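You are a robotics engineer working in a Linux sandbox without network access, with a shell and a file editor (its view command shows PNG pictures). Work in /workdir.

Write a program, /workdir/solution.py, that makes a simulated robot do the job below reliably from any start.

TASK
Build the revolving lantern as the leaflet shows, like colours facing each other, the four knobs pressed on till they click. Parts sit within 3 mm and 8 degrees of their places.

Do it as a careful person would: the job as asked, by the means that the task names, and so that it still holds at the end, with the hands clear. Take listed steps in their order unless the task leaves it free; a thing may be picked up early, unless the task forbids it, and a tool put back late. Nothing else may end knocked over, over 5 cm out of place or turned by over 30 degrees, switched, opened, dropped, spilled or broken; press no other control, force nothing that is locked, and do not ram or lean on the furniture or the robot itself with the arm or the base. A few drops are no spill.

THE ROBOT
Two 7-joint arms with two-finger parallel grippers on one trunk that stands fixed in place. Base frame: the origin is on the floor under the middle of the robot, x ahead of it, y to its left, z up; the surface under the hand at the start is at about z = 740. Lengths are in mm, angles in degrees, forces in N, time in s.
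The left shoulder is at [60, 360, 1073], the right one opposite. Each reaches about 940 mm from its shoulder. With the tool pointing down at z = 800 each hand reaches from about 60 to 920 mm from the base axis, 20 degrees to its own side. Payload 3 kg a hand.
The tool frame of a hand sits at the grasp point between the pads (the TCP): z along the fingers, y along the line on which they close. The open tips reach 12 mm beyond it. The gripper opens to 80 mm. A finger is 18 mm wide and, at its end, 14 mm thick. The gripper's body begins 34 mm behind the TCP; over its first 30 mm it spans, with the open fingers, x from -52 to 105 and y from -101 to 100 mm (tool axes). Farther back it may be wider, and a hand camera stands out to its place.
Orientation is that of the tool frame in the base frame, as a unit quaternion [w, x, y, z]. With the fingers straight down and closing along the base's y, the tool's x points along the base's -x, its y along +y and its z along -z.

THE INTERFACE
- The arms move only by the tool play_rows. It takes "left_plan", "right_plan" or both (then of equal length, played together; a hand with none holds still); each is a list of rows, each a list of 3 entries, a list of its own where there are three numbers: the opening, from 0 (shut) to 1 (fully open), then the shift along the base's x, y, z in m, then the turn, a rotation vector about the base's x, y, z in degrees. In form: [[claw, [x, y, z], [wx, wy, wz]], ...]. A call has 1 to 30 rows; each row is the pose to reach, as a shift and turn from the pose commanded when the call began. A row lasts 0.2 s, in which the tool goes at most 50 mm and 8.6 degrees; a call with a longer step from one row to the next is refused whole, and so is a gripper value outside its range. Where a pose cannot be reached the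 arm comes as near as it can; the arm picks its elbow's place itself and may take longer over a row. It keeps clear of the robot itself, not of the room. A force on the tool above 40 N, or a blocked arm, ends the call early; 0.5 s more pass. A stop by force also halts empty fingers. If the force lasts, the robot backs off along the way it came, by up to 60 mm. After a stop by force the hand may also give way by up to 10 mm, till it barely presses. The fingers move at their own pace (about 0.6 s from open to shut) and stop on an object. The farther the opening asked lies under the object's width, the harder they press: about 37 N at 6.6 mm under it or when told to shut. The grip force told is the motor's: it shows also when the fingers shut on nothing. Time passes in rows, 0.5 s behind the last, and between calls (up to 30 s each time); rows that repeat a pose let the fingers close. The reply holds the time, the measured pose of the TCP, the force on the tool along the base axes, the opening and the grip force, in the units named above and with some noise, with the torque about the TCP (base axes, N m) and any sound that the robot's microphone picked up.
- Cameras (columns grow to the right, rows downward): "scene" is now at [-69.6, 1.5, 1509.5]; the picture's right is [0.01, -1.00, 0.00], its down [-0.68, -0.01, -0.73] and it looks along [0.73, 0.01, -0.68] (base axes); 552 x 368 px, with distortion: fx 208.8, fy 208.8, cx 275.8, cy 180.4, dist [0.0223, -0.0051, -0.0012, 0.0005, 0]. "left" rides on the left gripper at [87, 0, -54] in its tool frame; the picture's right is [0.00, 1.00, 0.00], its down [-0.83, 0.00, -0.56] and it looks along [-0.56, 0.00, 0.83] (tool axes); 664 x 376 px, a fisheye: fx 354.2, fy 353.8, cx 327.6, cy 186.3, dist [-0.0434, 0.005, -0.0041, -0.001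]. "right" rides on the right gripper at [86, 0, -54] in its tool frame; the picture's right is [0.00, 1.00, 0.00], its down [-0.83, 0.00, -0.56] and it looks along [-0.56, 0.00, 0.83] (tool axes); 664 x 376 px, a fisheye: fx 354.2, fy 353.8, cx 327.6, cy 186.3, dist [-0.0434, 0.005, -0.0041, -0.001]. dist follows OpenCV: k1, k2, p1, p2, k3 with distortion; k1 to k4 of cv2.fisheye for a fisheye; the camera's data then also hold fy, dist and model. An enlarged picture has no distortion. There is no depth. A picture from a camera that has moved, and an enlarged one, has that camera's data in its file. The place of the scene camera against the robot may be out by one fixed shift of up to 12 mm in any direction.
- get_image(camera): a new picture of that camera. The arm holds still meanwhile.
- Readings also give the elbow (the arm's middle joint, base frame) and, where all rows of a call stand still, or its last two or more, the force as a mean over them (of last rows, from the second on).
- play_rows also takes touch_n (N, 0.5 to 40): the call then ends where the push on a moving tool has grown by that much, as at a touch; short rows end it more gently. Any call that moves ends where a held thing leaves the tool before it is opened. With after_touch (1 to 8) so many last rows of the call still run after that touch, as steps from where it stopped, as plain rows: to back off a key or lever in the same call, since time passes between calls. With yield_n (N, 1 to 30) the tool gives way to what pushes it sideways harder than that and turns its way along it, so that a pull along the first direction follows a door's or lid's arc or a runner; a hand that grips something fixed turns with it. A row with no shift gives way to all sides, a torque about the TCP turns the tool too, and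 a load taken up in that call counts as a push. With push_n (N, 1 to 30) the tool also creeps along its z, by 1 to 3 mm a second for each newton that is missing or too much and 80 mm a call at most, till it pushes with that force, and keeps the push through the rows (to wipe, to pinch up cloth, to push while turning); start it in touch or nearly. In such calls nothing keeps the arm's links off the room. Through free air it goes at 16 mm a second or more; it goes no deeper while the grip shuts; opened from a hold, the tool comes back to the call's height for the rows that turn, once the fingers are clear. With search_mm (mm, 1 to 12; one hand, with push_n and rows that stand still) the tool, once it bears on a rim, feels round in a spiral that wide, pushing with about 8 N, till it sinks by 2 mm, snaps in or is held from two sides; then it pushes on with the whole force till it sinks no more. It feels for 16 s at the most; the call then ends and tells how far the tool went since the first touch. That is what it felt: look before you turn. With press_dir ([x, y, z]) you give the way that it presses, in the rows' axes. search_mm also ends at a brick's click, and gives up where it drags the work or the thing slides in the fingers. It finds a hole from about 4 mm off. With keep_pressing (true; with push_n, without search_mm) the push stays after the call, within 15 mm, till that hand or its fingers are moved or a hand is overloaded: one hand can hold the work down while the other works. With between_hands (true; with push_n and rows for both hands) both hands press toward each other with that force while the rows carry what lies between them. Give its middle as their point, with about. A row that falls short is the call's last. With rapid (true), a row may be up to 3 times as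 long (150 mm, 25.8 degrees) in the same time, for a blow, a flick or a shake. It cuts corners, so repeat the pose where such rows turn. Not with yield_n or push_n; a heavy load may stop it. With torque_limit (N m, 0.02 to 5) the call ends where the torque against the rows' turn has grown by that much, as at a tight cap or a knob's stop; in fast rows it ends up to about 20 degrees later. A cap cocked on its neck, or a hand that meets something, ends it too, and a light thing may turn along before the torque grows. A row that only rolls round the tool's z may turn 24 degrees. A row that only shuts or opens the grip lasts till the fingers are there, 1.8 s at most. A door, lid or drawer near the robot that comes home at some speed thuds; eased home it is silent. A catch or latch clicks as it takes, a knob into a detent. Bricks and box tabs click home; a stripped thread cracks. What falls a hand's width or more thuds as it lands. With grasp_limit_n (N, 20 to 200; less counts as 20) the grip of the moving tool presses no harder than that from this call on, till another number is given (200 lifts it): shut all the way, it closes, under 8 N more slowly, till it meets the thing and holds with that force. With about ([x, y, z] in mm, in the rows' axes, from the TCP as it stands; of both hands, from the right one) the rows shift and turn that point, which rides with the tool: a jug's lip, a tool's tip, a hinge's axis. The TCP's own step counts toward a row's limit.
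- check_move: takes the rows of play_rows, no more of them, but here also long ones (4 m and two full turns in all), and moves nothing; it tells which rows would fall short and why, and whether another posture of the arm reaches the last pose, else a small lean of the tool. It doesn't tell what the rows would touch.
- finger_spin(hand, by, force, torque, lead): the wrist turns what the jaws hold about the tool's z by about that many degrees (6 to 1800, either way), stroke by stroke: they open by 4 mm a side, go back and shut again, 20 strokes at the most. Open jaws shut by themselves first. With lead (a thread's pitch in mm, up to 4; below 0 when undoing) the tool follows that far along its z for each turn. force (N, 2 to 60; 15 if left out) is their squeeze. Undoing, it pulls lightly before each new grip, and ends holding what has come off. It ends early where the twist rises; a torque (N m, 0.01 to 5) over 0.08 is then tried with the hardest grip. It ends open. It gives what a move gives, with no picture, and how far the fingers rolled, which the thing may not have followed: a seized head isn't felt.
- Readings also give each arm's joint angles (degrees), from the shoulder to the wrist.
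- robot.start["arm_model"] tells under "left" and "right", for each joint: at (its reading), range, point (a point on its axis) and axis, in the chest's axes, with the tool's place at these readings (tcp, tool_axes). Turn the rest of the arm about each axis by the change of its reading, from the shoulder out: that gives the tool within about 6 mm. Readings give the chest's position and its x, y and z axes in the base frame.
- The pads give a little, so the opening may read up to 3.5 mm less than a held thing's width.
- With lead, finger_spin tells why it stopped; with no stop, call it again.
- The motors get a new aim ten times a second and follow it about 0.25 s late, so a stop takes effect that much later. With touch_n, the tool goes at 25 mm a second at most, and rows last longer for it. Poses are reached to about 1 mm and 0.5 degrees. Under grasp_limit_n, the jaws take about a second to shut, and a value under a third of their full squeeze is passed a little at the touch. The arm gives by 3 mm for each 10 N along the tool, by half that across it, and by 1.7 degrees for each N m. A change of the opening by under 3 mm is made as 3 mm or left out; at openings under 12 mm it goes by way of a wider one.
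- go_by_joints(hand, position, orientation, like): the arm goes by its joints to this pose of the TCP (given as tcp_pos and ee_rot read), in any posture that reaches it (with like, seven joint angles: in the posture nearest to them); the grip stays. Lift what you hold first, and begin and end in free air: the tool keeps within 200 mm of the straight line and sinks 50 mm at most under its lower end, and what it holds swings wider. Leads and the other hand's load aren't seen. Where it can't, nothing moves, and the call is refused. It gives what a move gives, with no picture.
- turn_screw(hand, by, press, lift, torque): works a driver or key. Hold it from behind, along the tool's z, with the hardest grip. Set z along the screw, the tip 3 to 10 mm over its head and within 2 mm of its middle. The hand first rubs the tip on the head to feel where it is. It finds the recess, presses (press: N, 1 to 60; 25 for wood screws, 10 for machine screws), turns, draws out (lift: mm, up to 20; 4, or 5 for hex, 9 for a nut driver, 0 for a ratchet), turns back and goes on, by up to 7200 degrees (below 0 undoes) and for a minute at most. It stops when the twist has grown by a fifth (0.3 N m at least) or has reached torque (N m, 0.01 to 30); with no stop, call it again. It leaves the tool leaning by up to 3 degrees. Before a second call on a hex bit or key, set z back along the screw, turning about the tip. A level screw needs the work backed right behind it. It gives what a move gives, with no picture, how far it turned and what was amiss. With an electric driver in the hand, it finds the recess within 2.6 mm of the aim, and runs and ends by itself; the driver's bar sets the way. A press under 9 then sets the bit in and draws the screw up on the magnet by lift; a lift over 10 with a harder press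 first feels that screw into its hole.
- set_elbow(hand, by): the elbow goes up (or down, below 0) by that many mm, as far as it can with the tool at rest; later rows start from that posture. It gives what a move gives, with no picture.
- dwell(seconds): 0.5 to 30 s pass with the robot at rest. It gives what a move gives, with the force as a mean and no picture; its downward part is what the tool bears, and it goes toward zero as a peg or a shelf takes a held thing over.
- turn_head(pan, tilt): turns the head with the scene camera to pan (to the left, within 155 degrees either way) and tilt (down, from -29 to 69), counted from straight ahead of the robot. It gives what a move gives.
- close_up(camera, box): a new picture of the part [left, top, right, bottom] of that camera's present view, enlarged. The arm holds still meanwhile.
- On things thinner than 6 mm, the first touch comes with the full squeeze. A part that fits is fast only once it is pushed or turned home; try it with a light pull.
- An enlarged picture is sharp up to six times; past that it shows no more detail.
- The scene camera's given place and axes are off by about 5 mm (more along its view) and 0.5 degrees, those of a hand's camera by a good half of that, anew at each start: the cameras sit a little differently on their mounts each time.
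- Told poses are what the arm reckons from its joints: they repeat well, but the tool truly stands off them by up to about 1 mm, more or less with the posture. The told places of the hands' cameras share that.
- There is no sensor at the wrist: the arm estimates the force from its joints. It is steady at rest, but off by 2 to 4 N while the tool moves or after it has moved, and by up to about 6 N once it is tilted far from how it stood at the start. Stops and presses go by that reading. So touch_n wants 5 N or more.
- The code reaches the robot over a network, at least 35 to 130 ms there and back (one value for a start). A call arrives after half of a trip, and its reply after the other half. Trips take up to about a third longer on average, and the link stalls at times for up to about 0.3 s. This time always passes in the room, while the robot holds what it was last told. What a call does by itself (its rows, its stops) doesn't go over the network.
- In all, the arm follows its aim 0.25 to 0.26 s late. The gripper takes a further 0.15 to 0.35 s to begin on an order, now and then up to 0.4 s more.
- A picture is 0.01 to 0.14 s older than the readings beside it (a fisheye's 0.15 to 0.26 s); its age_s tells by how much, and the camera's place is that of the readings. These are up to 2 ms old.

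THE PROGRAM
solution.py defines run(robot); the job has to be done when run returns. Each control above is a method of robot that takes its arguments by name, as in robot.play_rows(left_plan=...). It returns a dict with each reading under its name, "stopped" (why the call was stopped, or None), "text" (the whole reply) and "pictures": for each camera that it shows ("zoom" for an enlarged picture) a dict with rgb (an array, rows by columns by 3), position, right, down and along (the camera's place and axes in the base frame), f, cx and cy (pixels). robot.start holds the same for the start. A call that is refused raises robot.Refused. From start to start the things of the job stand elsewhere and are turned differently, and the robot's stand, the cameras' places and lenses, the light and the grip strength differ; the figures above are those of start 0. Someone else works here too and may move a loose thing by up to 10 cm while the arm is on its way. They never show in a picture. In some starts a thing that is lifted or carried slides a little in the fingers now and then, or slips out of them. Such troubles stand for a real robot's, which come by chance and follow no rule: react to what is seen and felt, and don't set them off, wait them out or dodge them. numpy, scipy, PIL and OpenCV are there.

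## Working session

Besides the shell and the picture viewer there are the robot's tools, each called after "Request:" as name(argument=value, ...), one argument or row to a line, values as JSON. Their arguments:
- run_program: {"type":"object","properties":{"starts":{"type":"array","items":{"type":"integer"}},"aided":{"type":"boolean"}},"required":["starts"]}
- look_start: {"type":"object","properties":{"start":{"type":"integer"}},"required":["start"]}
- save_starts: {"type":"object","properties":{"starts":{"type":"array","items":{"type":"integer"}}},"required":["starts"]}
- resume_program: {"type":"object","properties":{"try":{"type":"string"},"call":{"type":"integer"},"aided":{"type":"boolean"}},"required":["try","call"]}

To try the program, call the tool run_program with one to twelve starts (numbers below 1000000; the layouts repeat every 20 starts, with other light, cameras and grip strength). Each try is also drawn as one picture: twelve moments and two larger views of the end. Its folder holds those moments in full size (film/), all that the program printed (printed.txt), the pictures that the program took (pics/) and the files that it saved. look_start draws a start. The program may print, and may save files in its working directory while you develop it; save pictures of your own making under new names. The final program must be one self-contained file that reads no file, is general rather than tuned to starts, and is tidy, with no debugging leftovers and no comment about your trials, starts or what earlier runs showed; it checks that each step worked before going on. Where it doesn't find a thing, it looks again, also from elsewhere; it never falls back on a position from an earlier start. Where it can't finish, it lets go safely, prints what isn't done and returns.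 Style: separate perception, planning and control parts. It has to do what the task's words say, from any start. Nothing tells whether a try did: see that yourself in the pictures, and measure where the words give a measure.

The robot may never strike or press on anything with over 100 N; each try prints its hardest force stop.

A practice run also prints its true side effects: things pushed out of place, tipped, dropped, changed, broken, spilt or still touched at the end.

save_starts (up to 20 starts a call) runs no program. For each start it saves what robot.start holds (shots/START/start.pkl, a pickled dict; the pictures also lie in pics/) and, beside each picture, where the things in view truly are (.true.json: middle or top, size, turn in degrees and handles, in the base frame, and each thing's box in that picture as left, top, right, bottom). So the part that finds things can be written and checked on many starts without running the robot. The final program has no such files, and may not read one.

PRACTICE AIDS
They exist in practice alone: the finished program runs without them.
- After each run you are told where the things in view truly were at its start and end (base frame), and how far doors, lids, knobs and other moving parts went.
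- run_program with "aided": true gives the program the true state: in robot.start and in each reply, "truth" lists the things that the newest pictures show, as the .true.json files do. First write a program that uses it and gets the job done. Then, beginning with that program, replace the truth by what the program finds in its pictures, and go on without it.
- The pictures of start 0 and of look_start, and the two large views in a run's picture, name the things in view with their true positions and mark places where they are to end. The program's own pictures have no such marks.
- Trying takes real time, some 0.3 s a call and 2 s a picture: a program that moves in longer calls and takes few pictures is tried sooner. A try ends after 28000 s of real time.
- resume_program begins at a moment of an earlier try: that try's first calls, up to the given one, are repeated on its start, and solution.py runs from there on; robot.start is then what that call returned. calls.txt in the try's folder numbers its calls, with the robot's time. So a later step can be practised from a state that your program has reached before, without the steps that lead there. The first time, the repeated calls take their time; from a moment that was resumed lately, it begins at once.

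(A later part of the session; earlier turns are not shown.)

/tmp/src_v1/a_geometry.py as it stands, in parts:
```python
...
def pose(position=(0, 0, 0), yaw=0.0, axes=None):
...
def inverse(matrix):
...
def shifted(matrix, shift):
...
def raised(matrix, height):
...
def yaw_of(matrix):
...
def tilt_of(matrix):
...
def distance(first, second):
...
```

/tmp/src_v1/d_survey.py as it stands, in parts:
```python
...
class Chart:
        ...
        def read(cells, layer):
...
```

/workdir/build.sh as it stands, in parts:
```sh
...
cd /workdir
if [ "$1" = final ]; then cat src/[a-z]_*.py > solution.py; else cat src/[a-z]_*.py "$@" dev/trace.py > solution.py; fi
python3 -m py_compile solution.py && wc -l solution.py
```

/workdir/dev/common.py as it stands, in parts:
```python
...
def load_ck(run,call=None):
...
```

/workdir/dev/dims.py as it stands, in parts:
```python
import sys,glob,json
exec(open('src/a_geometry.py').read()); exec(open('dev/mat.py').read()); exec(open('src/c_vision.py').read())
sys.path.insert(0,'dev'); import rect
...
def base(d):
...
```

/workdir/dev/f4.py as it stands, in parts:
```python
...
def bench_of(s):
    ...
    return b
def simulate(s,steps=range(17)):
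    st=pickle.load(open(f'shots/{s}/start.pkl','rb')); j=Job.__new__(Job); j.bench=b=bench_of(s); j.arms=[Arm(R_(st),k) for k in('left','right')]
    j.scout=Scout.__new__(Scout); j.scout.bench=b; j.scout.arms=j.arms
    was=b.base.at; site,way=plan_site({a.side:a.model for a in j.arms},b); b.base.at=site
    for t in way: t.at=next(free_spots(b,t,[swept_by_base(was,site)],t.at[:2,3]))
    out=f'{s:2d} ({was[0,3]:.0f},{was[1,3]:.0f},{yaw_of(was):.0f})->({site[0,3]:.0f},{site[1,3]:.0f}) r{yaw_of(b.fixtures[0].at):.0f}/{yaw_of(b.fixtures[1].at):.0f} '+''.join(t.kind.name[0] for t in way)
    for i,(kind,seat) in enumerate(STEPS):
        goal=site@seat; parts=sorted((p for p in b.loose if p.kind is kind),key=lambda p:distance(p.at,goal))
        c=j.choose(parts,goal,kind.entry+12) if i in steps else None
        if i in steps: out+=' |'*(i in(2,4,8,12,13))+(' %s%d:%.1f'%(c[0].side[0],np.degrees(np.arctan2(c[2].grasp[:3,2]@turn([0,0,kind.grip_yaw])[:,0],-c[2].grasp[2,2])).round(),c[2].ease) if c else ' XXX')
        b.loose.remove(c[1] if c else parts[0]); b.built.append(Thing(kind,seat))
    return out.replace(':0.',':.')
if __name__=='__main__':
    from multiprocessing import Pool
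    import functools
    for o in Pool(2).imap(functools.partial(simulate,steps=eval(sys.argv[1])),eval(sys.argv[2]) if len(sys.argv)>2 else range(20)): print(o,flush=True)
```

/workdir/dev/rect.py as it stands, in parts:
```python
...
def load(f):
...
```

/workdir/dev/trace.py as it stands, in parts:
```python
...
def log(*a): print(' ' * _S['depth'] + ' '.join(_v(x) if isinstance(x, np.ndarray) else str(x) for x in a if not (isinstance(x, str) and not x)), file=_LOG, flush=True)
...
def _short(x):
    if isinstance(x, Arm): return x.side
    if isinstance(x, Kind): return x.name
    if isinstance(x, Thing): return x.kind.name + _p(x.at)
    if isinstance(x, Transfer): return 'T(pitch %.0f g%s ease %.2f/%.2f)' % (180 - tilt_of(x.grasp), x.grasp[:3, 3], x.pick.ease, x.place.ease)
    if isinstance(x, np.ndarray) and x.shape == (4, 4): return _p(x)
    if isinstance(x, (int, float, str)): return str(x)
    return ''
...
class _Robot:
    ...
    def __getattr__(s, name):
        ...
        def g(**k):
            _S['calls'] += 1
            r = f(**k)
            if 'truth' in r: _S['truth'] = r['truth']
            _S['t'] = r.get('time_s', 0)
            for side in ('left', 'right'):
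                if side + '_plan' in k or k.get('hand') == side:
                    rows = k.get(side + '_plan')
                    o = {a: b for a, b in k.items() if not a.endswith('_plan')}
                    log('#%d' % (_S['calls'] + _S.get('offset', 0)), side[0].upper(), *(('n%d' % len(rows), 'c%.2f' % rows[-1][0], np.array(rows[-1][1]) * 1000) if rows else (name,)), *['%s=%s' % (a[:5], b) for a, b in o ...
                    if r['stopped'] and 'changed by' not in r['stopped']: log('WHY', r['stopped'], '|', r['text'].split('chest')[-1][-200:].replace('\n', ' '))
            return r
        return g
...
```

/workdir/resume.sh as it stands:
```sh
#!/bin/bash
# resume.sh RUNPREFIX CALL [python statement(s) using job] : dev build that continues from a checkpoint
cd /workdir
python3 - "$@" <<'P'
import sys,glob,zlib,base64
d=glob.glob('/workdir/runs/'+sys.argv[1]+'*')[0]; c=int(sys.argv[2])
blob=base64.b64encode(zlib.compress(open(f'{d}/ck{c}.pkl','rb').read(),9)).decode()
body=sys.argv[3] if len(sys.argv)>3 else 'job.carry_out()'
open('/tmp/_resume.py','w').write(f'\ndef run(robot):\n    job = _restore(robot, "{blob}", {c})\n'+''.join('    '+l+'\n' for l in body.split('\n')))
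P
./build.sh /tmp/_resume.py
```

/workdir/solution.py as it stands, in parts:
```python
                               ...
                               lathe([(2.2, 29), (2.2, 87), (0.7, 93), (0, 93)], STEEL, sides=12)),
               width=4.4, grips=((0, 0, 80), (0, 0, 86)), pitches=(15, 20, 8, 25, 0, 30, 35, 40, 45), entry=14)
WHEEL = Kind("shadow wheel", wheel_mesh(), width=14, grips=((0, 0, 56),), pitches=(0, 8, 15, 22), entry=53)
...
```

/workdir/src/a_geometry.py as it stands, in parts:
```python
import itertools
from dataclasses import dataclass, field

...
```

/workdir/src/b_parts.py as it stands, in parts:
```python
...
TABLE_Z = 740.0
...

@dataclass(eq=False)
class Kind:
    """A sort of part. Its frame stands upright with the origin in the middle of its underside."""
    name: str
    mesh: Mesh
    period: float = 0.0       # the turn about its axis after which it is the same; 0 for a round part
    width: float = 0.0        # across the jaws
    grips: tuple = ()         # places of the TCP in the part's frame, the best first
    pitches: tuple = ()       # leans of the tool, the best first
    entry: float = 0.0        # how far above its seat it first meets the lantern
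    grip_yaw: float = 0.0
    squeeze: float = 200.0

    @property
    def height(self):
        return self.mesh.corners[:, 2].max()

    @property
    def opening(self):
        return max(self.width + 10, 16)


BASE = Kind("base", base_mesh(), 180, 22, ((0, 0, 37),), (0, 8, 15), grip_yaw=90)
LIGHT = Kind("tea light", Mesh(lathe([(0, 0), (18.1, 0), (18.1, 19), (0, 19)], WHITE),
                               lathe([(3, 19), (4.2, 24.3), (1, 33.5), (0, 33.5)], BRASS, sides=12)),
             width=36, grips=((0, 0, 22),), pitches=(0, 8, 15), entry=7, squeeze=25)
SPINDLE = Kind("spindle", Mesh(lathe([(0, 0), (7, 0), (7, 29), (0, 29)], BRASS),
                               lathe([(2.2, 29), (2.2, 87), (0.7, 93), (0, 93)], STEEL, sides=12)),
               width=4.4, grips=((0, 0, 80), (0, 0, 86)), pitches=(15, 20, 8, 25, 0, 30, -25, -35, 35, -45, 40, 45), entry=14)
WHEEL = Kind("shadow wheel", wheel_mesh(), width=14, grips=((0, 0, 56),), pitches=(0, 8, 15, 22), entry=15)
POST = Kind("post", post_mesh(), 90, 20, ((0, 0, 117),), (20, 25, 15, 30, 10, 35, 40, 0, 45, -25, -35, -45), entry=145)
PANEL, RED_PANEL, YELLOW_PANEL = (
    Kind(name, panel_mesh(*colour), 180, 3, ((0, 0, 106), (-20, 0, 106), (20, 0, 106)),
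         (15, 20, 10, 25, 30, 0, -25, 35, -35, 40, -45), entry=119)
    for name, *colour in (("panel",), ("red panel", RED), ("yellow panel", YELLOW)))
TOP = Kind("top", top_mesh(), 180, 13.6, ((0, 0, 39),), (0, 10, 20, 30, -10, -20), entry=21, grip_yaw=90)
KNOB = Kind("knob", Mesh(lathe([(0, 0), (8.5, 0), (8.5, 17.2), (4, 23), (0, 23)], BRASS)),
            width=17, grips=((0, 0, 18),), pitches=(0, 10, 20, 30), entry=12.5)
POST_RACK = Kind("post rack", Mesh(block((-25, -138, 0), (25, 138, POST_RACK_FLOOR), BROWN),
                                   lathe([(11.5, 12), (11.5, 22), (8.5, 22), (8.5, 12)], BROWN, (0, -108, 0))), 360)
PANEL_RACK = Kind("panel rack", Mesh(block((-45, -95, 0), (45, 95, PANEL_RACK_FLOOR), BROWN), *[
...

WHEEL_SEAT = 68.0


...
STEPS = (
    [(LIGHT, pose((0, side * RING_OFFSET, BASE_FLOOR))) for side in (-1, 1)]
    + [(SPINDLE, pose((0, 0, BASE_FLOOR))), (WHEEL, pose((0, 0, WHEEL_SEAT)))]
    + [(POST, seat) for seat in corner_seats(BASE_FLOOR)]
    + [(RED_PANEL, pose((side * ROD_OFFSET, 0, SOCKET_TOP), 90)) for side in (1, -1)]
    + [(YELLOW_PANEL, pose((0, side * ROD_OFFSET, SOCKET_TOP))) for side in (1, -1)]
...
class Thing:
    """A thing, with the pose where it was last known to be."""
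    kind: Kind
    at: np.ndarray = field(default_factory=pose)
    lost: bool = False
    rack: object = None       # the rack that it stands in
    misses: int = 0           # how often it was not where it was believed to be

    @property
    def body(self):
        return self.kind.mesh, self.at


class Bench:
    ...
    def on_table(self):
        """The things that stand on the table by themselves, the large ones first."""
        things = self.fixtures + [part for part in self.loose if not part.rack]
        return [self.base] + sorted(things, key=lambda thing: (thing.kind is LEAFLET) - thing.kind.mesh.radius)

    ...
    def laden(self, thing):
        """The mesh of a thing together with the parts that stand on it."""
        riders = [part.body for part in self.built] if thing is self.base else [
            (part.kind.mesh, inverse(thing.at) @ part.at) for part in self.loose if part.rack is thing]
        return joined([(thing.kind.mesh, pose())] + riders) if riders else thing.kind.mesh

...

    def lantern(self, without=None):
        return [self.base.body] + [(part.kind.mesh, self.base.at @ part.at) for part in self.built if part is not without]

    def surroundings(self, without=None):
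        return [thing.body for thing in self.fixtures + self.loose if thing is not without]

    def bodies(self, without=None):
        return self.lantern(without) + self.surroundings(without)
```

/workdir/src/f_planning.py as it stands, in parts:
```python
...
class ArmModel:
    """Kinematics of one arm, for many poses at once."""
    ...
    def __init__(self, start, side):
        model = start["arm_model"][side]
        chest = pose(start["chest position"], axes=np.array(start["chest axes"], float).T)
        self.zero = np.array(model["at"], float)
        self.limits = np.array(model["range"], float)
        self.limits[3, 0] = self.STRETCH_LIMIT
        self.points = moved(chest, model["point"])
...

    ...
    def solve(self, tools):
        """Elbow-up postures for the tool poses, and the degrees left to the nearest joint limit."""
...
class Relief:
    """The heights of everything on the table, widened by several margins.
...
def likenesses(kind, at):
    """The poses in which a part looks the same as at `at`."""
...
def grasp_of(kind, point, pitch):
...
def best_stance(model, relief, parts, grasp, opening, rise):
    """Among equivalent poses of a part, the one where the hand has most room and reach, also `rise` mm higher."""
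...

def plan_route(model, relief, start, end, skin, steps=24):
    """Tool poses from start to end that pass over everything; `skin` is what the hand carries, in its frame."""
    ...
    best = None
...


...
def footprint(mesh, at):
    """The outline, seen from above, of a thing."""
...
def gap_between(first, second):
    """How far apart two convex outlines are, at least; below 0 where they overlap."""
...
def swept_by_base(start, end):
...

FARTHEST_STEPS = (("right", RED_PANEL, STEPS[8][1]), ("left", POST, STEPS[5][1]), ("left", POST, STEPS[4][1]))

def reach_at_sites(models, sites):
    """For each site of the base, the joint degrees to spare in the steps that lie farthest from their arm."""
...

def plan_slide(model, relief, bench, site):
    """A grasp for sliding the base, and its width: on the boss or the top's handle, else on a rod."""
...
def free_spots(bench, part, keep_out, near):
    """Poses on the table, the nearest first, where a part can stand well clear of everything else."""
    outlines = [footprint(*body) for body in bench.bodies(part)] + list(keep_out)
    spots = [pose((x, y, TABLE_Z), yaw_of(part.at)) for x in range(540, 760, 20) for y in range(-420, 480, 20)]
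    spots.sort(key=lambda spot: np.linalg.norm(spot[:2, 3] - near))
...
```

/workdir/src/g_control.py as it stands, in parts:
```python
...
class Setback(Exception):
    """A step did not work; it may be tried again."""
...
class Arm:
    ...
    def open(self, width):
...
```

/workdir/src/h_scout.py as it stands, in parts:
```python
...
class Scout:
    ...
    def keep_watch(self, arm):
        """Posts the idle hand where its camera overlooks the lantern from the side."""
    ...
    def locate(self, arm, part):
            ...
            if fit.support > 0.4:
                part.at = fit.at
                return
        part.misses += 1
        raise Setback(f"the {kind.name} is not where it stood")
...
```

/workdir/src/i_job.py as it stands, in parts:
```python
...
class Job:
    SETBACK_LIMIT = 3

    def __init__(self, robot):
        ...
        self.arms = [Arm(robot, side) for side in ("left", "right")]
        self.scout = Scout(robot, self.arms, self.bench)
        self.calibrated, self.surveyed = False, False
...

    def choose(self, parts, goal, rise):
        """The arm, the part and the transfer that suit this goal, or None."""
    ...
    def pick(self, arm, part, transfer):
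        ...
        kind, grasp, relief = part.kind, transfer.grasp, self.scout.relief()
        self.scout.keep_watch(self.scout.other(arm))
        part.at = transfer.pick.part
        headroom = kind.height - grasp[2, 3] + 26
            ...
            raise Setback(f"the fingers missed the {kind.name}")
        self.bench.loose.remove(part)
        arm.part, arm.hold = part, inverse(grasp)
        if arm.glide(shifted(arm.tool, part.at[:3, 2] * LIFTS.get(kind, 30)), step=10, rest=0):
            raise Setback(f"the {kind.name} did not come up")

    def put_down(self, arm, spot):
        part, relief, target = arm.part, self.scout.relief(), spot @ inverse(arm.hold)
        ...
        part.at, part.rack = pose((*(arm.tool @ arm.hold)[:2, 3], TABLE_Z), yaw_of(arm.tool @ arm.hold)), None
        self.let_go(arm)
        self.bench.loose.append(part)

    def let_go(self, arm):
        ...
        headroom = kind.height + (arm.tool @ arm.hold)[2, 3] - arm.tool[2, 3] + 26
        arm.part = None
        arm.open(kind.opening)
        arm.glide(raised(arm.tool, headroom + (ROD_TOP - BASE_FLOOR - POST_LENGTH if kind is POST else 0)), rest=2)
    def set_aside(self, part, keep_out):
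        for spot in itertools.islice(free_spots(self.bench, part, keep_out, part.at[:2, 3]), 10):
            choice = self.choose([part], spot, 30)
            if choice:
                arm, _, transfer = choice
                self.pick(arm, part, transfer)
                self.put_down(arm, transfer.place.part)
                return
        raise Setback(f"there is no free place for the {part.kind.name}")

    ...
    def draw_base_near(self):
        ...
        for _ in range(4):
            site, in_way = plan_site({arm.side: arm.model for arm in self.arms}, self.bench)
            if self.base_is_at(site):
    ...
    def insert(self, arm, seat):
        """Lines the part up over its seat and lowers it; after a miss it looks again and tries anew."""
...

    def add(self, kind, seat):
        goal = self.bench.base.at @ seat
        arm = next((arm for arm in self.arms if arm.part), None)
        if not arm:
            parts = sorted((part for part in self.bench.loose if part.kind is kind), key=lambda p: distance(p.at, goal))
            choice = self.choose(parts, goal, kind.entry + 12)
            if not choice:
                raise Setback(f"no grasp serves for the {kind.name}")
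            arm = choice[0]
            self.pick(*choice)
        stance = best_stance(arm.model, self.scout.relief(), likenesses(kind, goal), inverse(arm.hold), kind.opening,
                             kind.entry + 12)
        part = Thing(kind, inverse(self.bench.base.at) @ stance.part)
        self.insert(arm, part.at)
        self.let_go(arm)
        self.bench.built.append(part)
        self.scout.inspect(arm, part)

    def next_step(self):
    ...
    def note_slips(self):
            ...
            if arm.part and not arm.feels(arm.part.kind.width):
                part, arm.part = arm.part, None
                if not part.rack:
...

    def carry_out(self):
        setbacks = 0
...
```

```bash
cd /workdir; python3 - <<'E'
p='src/a_geometry.py'; s=open(p).read()
s=s.replace("import itertools\n","import copy\nimport itertools\n")
open(p,'w').write(s)
p='src/b_parts.py'; s=open(p).read()
s=s.replace("pitches=(0, 8, 15), entry=7","pitches=(4, 8, 0, 15), entry=7")
s=s.replace('''((0, 0, 106), (-20, 0, 106), (20, 0, 106)),
         (15, 20, 10, 25, 30, 0, -25, 35, -35, 40, -45)''','''((0, 0, 106), (-20, 0, 106)),
         (15, 20, 10, 25, 30, 0, 35, -15, -25)''')
s=s.replace("25, 0, 30, -25, -35, 35, -45, 40, 45), entry=14","25, 0, 30, 35, 40, 45), entry=14")
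s=s.replace('''    lost: bool = False
''','''    lost: bool = False
    held: bool = False
''')
s=s.replace("[part for part in self.loose if not part.rack]","[part for part in self.loose if not (part.rack or part.held)]")
s=s.replace("for part in self.loose if part.rack is thing]\n        return joined","for part in self.loose if part.rack is thing and not part.held]\n        return joined")
s=s.replace("if thing is not without]\n\n    def bodies","if thing is not without and not thing.held]\n\n    def bodies")
open(p,'w').write(s)

p='src/f_planning.py'; s=open(p).read()
a=s.index('@dataclass\nclass Transfer'); b=s.index('def plan_route')
s=s[:a]+'''@dataclass
class Transfer:
    """How one hand takes a part and sets it down: the tool in the part's frame, and the two stances."""
    side: str
    part: Thing
    grasp: np.ndarray
    pick: Stance
    place: Stance
    ease: float


def transfers(model, relief, part, goal, rise):
    """Yields the ways for one arm to take a part to the goal, in the order of preference."""
    kind = part.kind
    for point, pitch in itertools.product(kind.grips, kind.pitches):
        grasp = grasp_of(kind, point, pitch)
        pick = best_stance(model, relief, likenesses(kind, part.at), grasp, kind.opening, 70)
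        if pick.ease > 0:
            place = best_stance(model, relief, likenesses(kind, goal), grasp, kind.opening, rise)
            if place.ease > 0:
                yield Transfer(model.side, part, grasp, pick, place, min(pick.ease, place.ease))


def plan_transfer(models, bench, parts, goal, rise):
    """The first comfortable transfer of one of the parts to the goal, else the least cramped, else None."""
    best = None
    for part in sorted(parts, key=lambda part: distance(part.at, goal)):
        relief = Relief(bench.bodies(without=part))
        for model in sorted(models, key=lambda model: -model.shoulder[1] * (part.at[1, 3] + 0.3 * goal[1, 3] - 20)):
            for transfer in transfers(model, relief, part, goal, rise):
                best = transfer if best is None or transfer.ease > best.ease else best
                if best.ease > 0.5:
                    return best
            if best and best.ease > 0.25:
                return best
    return best


def plan_step(models, bench):
    """A transfer for the leaflet's next step, or None."""
    kind, seat = STEPS[len(bench.built)]
    parts = [part for part in bench.loose if part.kind is kind]
    return plan_transfer(models, bench, parts, bench.base.at @ seat, kind.entry + 12)


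def plan_relay(models, bench):
    """A transfer that stands a part on the table so that the next step can take it from there, or None."""
    kind, seat = STEPS[len(bench.built)]
    for part in [part for part in bench.loose if part.kind is kind and kind.stands]:
        midway = (part.at[:2, 3] + (bench.base.at @ seat)[:2, 3]) / 2 - (150, 0)
        for spot in itertools.islice(free_spots(bench, part, [], midway), 0, 24, 3):
            transfer = plan_transfer(models, bench, [part], spot, 30)
            if transfer and plan_step(models, bench.imagine(gone=[part], new=[Thing(kind, transfer.place.part)])):
                return transfer
    return None


'''+s[b:]
s=s.replace('''        model = start["arm_model"][side]
''','''        self.side, model = side, start["arm_model"][side]
''')
a=s.index('FARTHEST_STEPS = '); b=s.index('def plan_slide')
s=s[:a]+'''def reach_at_sites(models, bench, sites):
    """For each site of the base, the least joint degrees to spare in the remaining steps with posts and panels."""
    worst = np.full(len(sites), 90.0)
    for kind, seat in STEPS[len(bench.built):]:
        if kind in (POST, RED_PANEL, YELLOW_PANEL):
            model = models[0 if kind is POST else 1]
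            grasp = grasp_of(kind, kind.grips[0], 25)
            tools = [at @ grasp for site in sites for at in likenesses(kind, raised(site @ seat, kind.entry + 10))]
            worst = np.minimum(worst, model.solve(tools)[1].reshape(len(sites), -1).max(1))
    return worst


def rehearse(models, bench):
    """The least ease with which the remaining posts and panels get from their racks to their seats."""
    worst = 1.0
    for kind, seat in STEPS[len(bench.built):]:
        used = [part for part in bench.loose if part.kind is kind][:1]
        if kind in (POST, RED_PANEL, YELLOW_PANEL) and any(part.rack for part in used):
            transfer = plan_step(models, bench)
            if not transfer:
                return -1.0
            used, worst = [transfer.part], min(worst, transfer.ease)
        bench = bench.imagine(gone=used, built=[Thing(kind, seat)])
    return worst


def open_sites(bench):
    """(effort, site, things in the way) for the places where the base could be slid, the easiest first."""
    now = bench.base.at
    outlines = {thing: footprint(*thing.body) for thing in bench.fixtures + bench.loose if not thing.held}
    gaps_now = {thing: gap_between(footprint(*bench.base.body), outline) for thing, outline in outlines.items()}
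    options = [(0.0, now, [])]
    for dx, dy in itertools.product(range(-260, 101, 13), range(-195, 196, 13)):
        site = shifted(now, (dx, dy, 0))
        if 630 < site[0, 3] < 780 and abs(site[1, 3]) < 100 and np.hypot(dx, dy) > 20:
            swept, final = swept_by_base(now, site), footprint(BASE.mesh, site)
            in_way = [thing for thing, outline in outlines.items()
                      if gap_between(swept, outline) < min(10, gaps_now[thing] - 1)
                      or gap_between(final, outline) < (28 if thing.kind in (KNOB, LIGHT) else 18)]
            if all(thing.kind.stands and not thing.rack for thing in in_way):
                effort = np.hypot(dx, dy) / 80 + sum(0.5 if thing.kind is KNOB else 2.5 for thing in in_way)
                options.append((effort, site, in_way))
    return sorted(options, key=lambda option: option[0])


def plan_site(models, bench):
    """Where to build: a pose of the base within easy reach, near where it stands, and the things in its way."""
    options, tried = open_sites(bench), []
    for first in range(0, len(options), 20):
        batch = options[first:first + 20]
        for (_, site, in_way), spare in zip(batch, reach_at_sites(models, bench, [option[1] for option in batch])):
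            if spare > 9 and len(tried) < 10 and all(distance(site, other) > 20 for _, other, _ in tried):
                tried.append((rehearse(models, bench.imagine(site=site, gone=in_way)), site, in_way))
                if tried[-1][0] > 0.25:
                    return site, in_way
    return max(tried, key=lambda trial: trial[0], default=options[0])[1:]


'''+s[b:]
s=s.replace("spots = [pose((x, y, TABLE_Z), yaw_of(part.at)) for","spots = [pose((x, y, TABLE_Z), yaw_of(part.at) if part.kind is TOP else 0) for")
open(p,'w').write(s)

p='src/b_parts.py'; s=open(p).read()
s=s.replace('''    @property
    def opening(self):''','''    @property
    def stands(self):
        """Whether it can be picked up and stood on the table."""
        return self.width > 4

    @property
    def opening(self):''')
s=s.replace('''    def lantern(self, without=None):''','''    def imagine(self, site=None, gone=(), new=(), built=()):
        """The bench as it would be after some changes."""
        other = copy.copy(self)
        other.base = self.base if site is None else Thing(BASE, site)
        other.loose = [part for part in self.loose if part not in gone] + list(new)
        other.built = self.built + list(built)
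        return other

    def lantern(self, without=None):''')
s=s.replace('''WHEEL_SEAT = 68.0
''','''WHEEL_SEAT = 67.5
LIFTS = {SPINDLE: 25, POST: 70, RED_PANEL: 40, YELLOW_PANEL: 40}
''')
open(p,'w').write(s)

p='src/i_job.py'; s=open(p).read()
a=s.index('    def choose('); b=s.index('        self.scout.keep_watch(self.scout.other(arm))\n        part.at')
s=s[:a]+'''    def pick(self, transfer):
        """Looks at the part from above everything, and again from close by, then grips and lifts it."""
        arm, part = next(arm for arm in self.arms if arm.side == transfer.side), transfer.part
        kind, grasp, relief = part.kind, transfer.grasp, self.scout.relief()
'''+s[b:]
s=s.replace('''        self.bench.loose.remove(part)
        arm.part, arm.hold = part, inverse(grasp)
''','''        arm.part, arm.hold, part.held = part, inverse(grasp), True
''')
s=s.replace('''did not come up")
''','''did not come up")
        return arm
''')
s=s.replace('''        self.let_go(arm)
        self.bench.loose.append(part)
''','''        self.let_go(arm)
''')
s=s.replace('''        arm.part = None
        arm.open(kind.opening)''','''        arm.part.held, arm.part = False, None
        arm.open(kind.opening)''')
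s=s.replace('''            choice = self.choose([part], spot, 30)
            if choice:
                arm, _, transfer = choice
                self.pick(arm, part, transfer)
                self.put_down(arm, transfer.place.part)
                return
''','''            transfer = plan_transfer(self.models, self.bench, [part], spot, 30)
            if transfer:
                self.put_down(self.pick(transfer), transfer.place.part)
                return
''')
s=s.replace("plan_site({arm.side: arm.model for arm in self.arms}, self.bench)","plan_site(self.models, self.bench)")
s=s.replace('''        self.scout = Scout(''','''        self.models = [arm.model for arm in self.arms]
        self.scout = Scout(''')
a=s.index('        if not arm:\n'); b=s.index('        stance = best_stance')
s=s[:a]+'''        if not arm:
            transfer = plan_step(self.models, self.bench)
            if not transfer:
                return self.relay(kind)
            arm = self.pick(transfer)
'''+s[b:]
s=s.replace('''        self.insert(arm, part.at)
        self.let_go(arm)
        self.bench.built.append(part)
''','''        self.insert(arm, part.at)
        self.bench.loose.remove(arm.part)
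        self.bench.built.append(part)
        self.let_go(arm)
''')
s=s.replace('''    def add(self, kind, seat):''','''    def relay(self, kind):
        """Stands a part on the table, where it can be taken with another grasp or by the other hand."""
        transfer = plan_relay(self.models, self.bench)
        if not transfer:
            raise Setback(f"no grasp serves for the {kind.name}")
        self.put_down(self.pick(transfer), transfer.place.part)

    def add(self, kind, seat):''')
a=s.index('                part, arm.part = arm.part, None'); b=s.index('    def carry_out')
s=s[:a]+'''                arm.part.held, arm.part.misses, arm.part = False, 1, None
        for part in self.bench.loose:
            if part.misses > 1:
                part.rack, part.misses = None, 0

'''+s[b:]
open(p,'w').write(s)
p='src/h_scout.py'; s=open(p).read()
s=s.replace("                part.at = fit.at\n                return\n        part.misses","                part.at, part.misses = fit.at, 0\n                return\n        part.misses")
open(p,'w').write(s)
p='dev/trace.py'; s=open(p).read()
s=s.replace("return 'T(pitch %.0f g%s ease %.2f/%.2f)' % (180 - tilt_of(x.grasp),","return '%s %s pitch %.0f g%s ease %.2f/%.2f' % (x.side, _short(x.part), np.degrees(np.arctan2(-x.grasp[2, 0], -x.grasp[2, 2])),")
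s=s.replace("log('WHY', r['stopped'], '|', r['text'].split('chest')[-1][-200:].replace('\\n', ' '))","log('WHY', r['stopped'][:130])")
open(p,'w').write(s)
p='dev/f4.py'; s=open(p).read()
a=s.index('def simulate'); b=s.index('if __name__')
s=s[:a]+'''def simulate(s,steps=range(17)):
    st=pickle.load(open(f'shots/{s}/start.pkl','rb')); b=bench_of(s); M=[ArmModel(st,k) for k in('left','right')]
    t0=time.time(); was=b.base.at; site,way=plan_site(M,b); t0=time.time()-t0
    sl=max([p[1] for m in M if (p:=plan_slide(m,Relief(b.bodies()),b,site))],default=0); b.base.at=site
    for t in way: t.at=next(free_spots(b,t,[swept_by_base(was,site)],t.at[:2,3]))
    out=f'{s:2d} {t0:.0f}s ({was[0,3]:.0f},{was[1,3]:.0f},{yaw_of(was):.0f})->({site[0,3]:.0f},{site[1,3]:.0f}) w{sl:.0f} '+''.join(t.kind.name[0] for t in way)
    f=lambda c:' %s%d:%.1f'%(c.side[0],np.degrees(np.arctan2(-c.grasp[2,0],-c.grasp[2,2])).round(),c.ease)
    for i,(kind,seat) in enumerate(STEPS):
        c=None
        if i in steps:
            c=plan_step(M,b)
            if not c and (r:=plan_relay(M,b)): out+=' relay'+f(r); r.part.at=r.place.part; r.part.rack=None; c=plan_step(M,b)
            out+=' |'*(i in(2,4,8,12,13))+(f(c) if c else ' XXX')
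        b.loose.remove(c.part if c else next(p for p in b.loose if p.kind is kind)); b.built.append(Thing(kind,seat))
    return out.replace(':0.',':.').replace(':1.0','')
'''+s[b:]
open(p,'w').write(s)
E
export OMP_NUM_THREADS=1 OPENBLAS_NUM_THREADS=1; time python3 dev/f4.py "range(17)"
```

```text
 0 1s (743,8,0)->(717,8) w22 k l4:.3 l4:.3 | l15 l0 | l20 l-35:.5 l20:.6 l25:.6 | r25:.7 r15 r20:.9 r15 | r0 | r20:.6 l20:.6 r30:.1 l0
 1 1s (721,43,5)->(695,43) w22 k l4:.3 l4:.3 | l20:.5 l0 | l20:.6 l15:.6 l20:.6 l20 | r25:.6 r15 r15 r15 | r0 | l10:.6 r0:.6 l0 l10
 2 1s (741,18,-22)->(715,18) w22  l4:.3 l4:.3 | l30:.1 l0 | l-35:.5 l15:.6 l20:.6 l20 | r15 r15 r15:.5 r15 | r0 | l10 l10:.9 l10:.5 l0
 3 2s (765,55,9)->(700,16) w22 k l4:.3 l4:.2 | l15 l0 | l20:.7 l-25:.5 l20 l20 | r30:.4 r15 r20:.7 r15 | r0 | l30:.4 l10:.7 XXX l10:.6
 4 1s (787,81,-3)->(722,29) w22 k l4:.3 l4:.3 | l15 l0 | l20:.9 l-35:.9 l20:.6 l20 | r30:.5 r15 r15 r15 | r0 | l0:.9 l20:.6 l0:.5 l0
 5 1s (793,68,14)->(689,16) w22 kk l4:.3 l4:.1 | l20:.5 l0 | l20:.6 l15:.5 l20 l20 | r20:.5 r15 r15 r15:.6 | r0 | l0:.6 r0:.8 l0 l0
 6 1s (721,20,-9)->(721,20) w22  l4:.3 l4:.3 | l20:.6 l0 | l30:.6 l-25:.5 l20:.6 l20 | r20:.7 r15 r15 r15 | r0 | l20:.6 l20:.6 l0 l0
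 7 1s (741,77,9)->(702,12) w22  l4:.3 r4:.3 | l15 l0 | l20:.6 l-25:.9 l20 l20 | r25:.6 r15 r15 r15 | r0 | l0 l10:.6 l0 l0
 8 13s (754,81,6)->(689,55) w22 kk l4:.3 l4:.3 | l15 l0 | l20:.6 l15:.6 l20:.7 l20 | r25:.6 r15 r15 r35:.1 | r0 | l0 l20:.6 l0 l0
 9 1s (781,27,18)->(690,-12) w22 kk l4:.3 l8:.0 | l20:.5 l0 | l20:.6 l-25:.5 l20 l20 | r15:.6 r15 r15 r15 | r0 | l0 r0:.6 r0 l0
10 1s (745,20,-6)->(719,20) w22 k l4:.3 l4:.3 | l25:.6 l0:.6 | l20:.6 l-25:.5 l20:.6 l20 | r20:.6 r15 r15 r15 | r0 | l0:.7 r0:.8 l0 l0
11 1s (740,22,-36)->(714,9) w22  l4:.3 l4:.3 | l15 l0 | l15:.6 l15:.6 l20 l20 | r15 r15 r30:.5 r15 | r0 | l10:.7 l10 XXX l0
12 2s (795,65,-13)->(717,65) w22 kk l4:.3 l4:.3 | l15 l0 | l20:.5 l15:.6 l20 l20 | r25:.8 r15 r25:.7 r-15:.9 | r0:.6 | l0 r0:.6 l0 l0
13 2s (795,65,-16)->(743,26) w22 k l4:.3 l4:.3 | l15 l0 | l-35:.5 l-25:.5 l20:.6 l20:.5 | r25:.7 r-15:.5 r25:.6 r15 | r0:.5 | l10:.7 l20:.6 l0 l0
14 1s (767,14,15)->(702,-12) w22 k l4:.3 l4:.1 | l25:.2 l0 | l20:.6 l-35:.5 l20:.7 l20 | r25:.5 r15 r15 r15 | r0 | l0 r0:.7 XXX l0
15 14s (715,47,3)->(715,8) w22  l4:.3 l4:.3 | l15 l0 | l20:.7 l-35:.7 l20 l20 | r25:.6 r35:.1 r20:.6 r15 | r0 | l10:.5 l20:.6 l0 l0
16 1s (798,51,-27)->(733,12) w6  l4:.3 l4:.3 | l15 l0 | l15:.6 l-25:.5 l20 l20 | r15 r15 r30:.5 r15 | r0 | l20:.6 r0 l0 l0
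17 2s (753,12,-6)->(727,12) w22 k l4:.3 l4:.3 relay l40:.9 | l15 l0:.6 | l15:.6 l-25:.5 l20:.6 l20 | r25:.7 r0:.6 r15 r15 | r0 | l10 l20:.6 l0 l0
18 1s (789,60,19)->(672,34) w22 kkk l4:.3 relay l4 r4:.3 | l15 l0 | l20:.8 l15:.5 l20 l20 | r20:.5 r15 r35:.3 r15 | r0 | l0 r0:.8 l0:.6 l0
19 1s (751,20,32)->(660,20) w22 kkk l4:.3 l4:.3 | l15 l0 | l20:.6 l15:.5 l20:.6 l20 | r15:.5 r15 r15 r15 | r0 | l0 r0:.9 l0 l0
real	0m56.351s
user	1m47.053s
sys	0m3.597s
```

```bash
cd /workdir; sed -i 's/pitches=(0, 10, 20, 30), entry=12.5/pitches=(0, 10, 20, -15, 27, -28), entry=12.5/' src/b_parts.py; sed -i 's/(28 if thing.kind in (KNOB, LIGHT) else 18)/(36 if thing.kind in (KNOB, LIGHT) else 18)/' src/f_planning.py; export OMP_NUM_THREADS=1 OPENBLAS_NUM_THREADS=1; python3 dev/f4.py "range(13,17)" "[0,3,11,14]"; sed -i 's/SETBACK_LIMIT = 3/SETBACK_LIMIT = 2/' src/i_job.py; ./build.sh
```

```text
 0 1s (743,8,0)->(717,8) w22 k | r20:.6 l20:.6 r27:.1 l0
 3 3s (765,55,9)->(700,16) w22 kkk | l10 r0:.7 l0 l0
11 1s (740,22,-36)->(714,9) w22  | l10:.7 l10 XXX l0
14 1s (767,14,15)->(702,-12) w22 k | l0 r0:.7 XXX l0
1905 solution.py
```

Request:
run_program(
  starts=[1],
)

```text
start 1: the program ran to its end; ended at 110 s after 60 calls; force stops 0; side effects: none; picture: runs/017_start1/film.png
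truly, at the start (base frame, mm): lantern base middle [721.0, 43.0, 824.0], turned -85.0 degrees; lantern post middle [851.0, 455.0, 814.0], turned -84.0 degrees; lantern panel middle [874.0, -198.0, 808.0], turned -30.0 degrees; lantern post middle [857.0, 401.0, 814.0], turned -84.0 degrees; lantern panel middle [848.0, -243.0, 808.0], turned -30.0 degrees; lantern post middle [863.0, 347.0, 814.0], turned -84.0 degrees; lantern panel middle [826.0, -282.0, 808.0], turned -30.0 degrees; lantern post middle [869.0, 294.0, 814.0], turned -84.0 degrees; lantern panel middle [800.0, -326.0, 808.0], turned -30.0 degrees; tea light middle [631.0, 203.0, 757.0], turned -89.0 degrees; tea light middle [619.0, 293.0, 757.0], turned -83.0 degrees; lantern spindle middle [875.0, 240.0, 798.0], turned -84.0 degrees; shadow wheel middle [721.0, 248.0, 771.0], turned -99.0 degrees; lantern top middle [644.0, -218.0, 762.0], turned -97.0 degrees; lantern knob middle [563.0, 157.0, 751.0], turned -97.0 degrees; lantern knob middle [576.0, 84.0, 751.0], turned -80.0 degrees
truly, at the end (base frame, mm): lantern base middle [721.0, 43.0, 824.0], turned -85.0 degrees; lantern post middle [851.0, 455.0, 814.0], turned -84.0 degrees; lantern panel middle [874.0, -198.0, 808.0], turned -30.0 degrees; lantern post middle [857.0, 401.0, 814.0], turned -84.0 degrees; lantern panel middle [848.0, -243.0, 808.0], turned -30.0 degrees; lantern post middle [863.0, 347.0, 814.0], turned -84.0 degrees; lantern panel middle [826.0, -282.0, 808.0], turned -30.0 degrees; lantern post middle [869.0, 294.0, 814.0], turned -84.0 degrees; lantern panel middle [800.0, -326.0, 808.0], turned -30.0 degrees; tea light middle [631.0, 203.0, 757.0], turned -89.0 degrees; tea light middle [619.0, 293.0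, 757.0], turned -83.0 degrees; lantern spindle middle [875.0, 240.0, 798.0], turned -84.0 degrees; shadow wheel middle [721.0, 248.0, 771.0], turned -99.0 degrees; lantern top middle [644.0, -218.0, 762.0], turned -97.0 degrees; lantern knob middle [563.0, 157.0, 751.0], turned -97.0 degrees; lantern knob middle [576.0, 84.0, 751.0], turned -80.0 degrees
Setback: the head's camera does not see the base
Setback: the head's camera does not see the base
calls 60 cpu 26 wall 88
```

```bash
cd /workdir && wc -l src/* && cat build.sh resume.sh lg
```

```text
  151 src/a_geometry.py
  220 src/b_parts.py
  261 src/c_vision.py
  128 src/d_survey.py
  164 src/e_cameras.py
  388 src/f_planning.py
  116 src/g_control.py
  175 src/h_scout.py
  201 src/i_job.py
 1804 total
#!/bin/bash
# ./build.sh [final | extra dev files...]
cd /workdir
if [ "$1" = final ]; then cat src/[a-z]_*.py > solution.py; else cat src/[a-z]_*.py "$@" dev/trace.py > solution.py; fi
python3 -m py_compile solution.py && wc -l solution.py
#!/bin/bash
# resume.sh RUNPREFIX CALL [python statement(s) using job] : dev build that continues from a checkpoint
cd /workdir
python3 - "$@" <<'P'
import sys,glob,zlib,base64
d=glob.glob('/workdir/runs/'+sys.argv[1]+'*')[0]; c=int(sys.argv[2])
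blob=base64.b64encode(zlib.compress(open(f'{d}/ck{c}.pkl','rb').read(),9)).decode()
body=sys.argv[3] if len(sys.argv)>3 else 'job.carry_out()'
open('/tmp/_resume.py','w').write(f'\ndef run(robot):\n    job = _restore(robot, "{blob}", {c})\n'+''.join('    '+l+'\n' for l in body.split('\n')))
P
./build.sh /tmp/_resume.py
#!/bin/bash
# lg RUNPREFIX [from-pattern] [lines] : compact log
f=$(ls -d /workdir/runs/$1* | head -1)/log.txt
if [ -n "$2" ]; then sed -n "/$2/,\$p" $f; else cat $f; fi | head -${3:-1000} | sed 's/ *||.*//'
```

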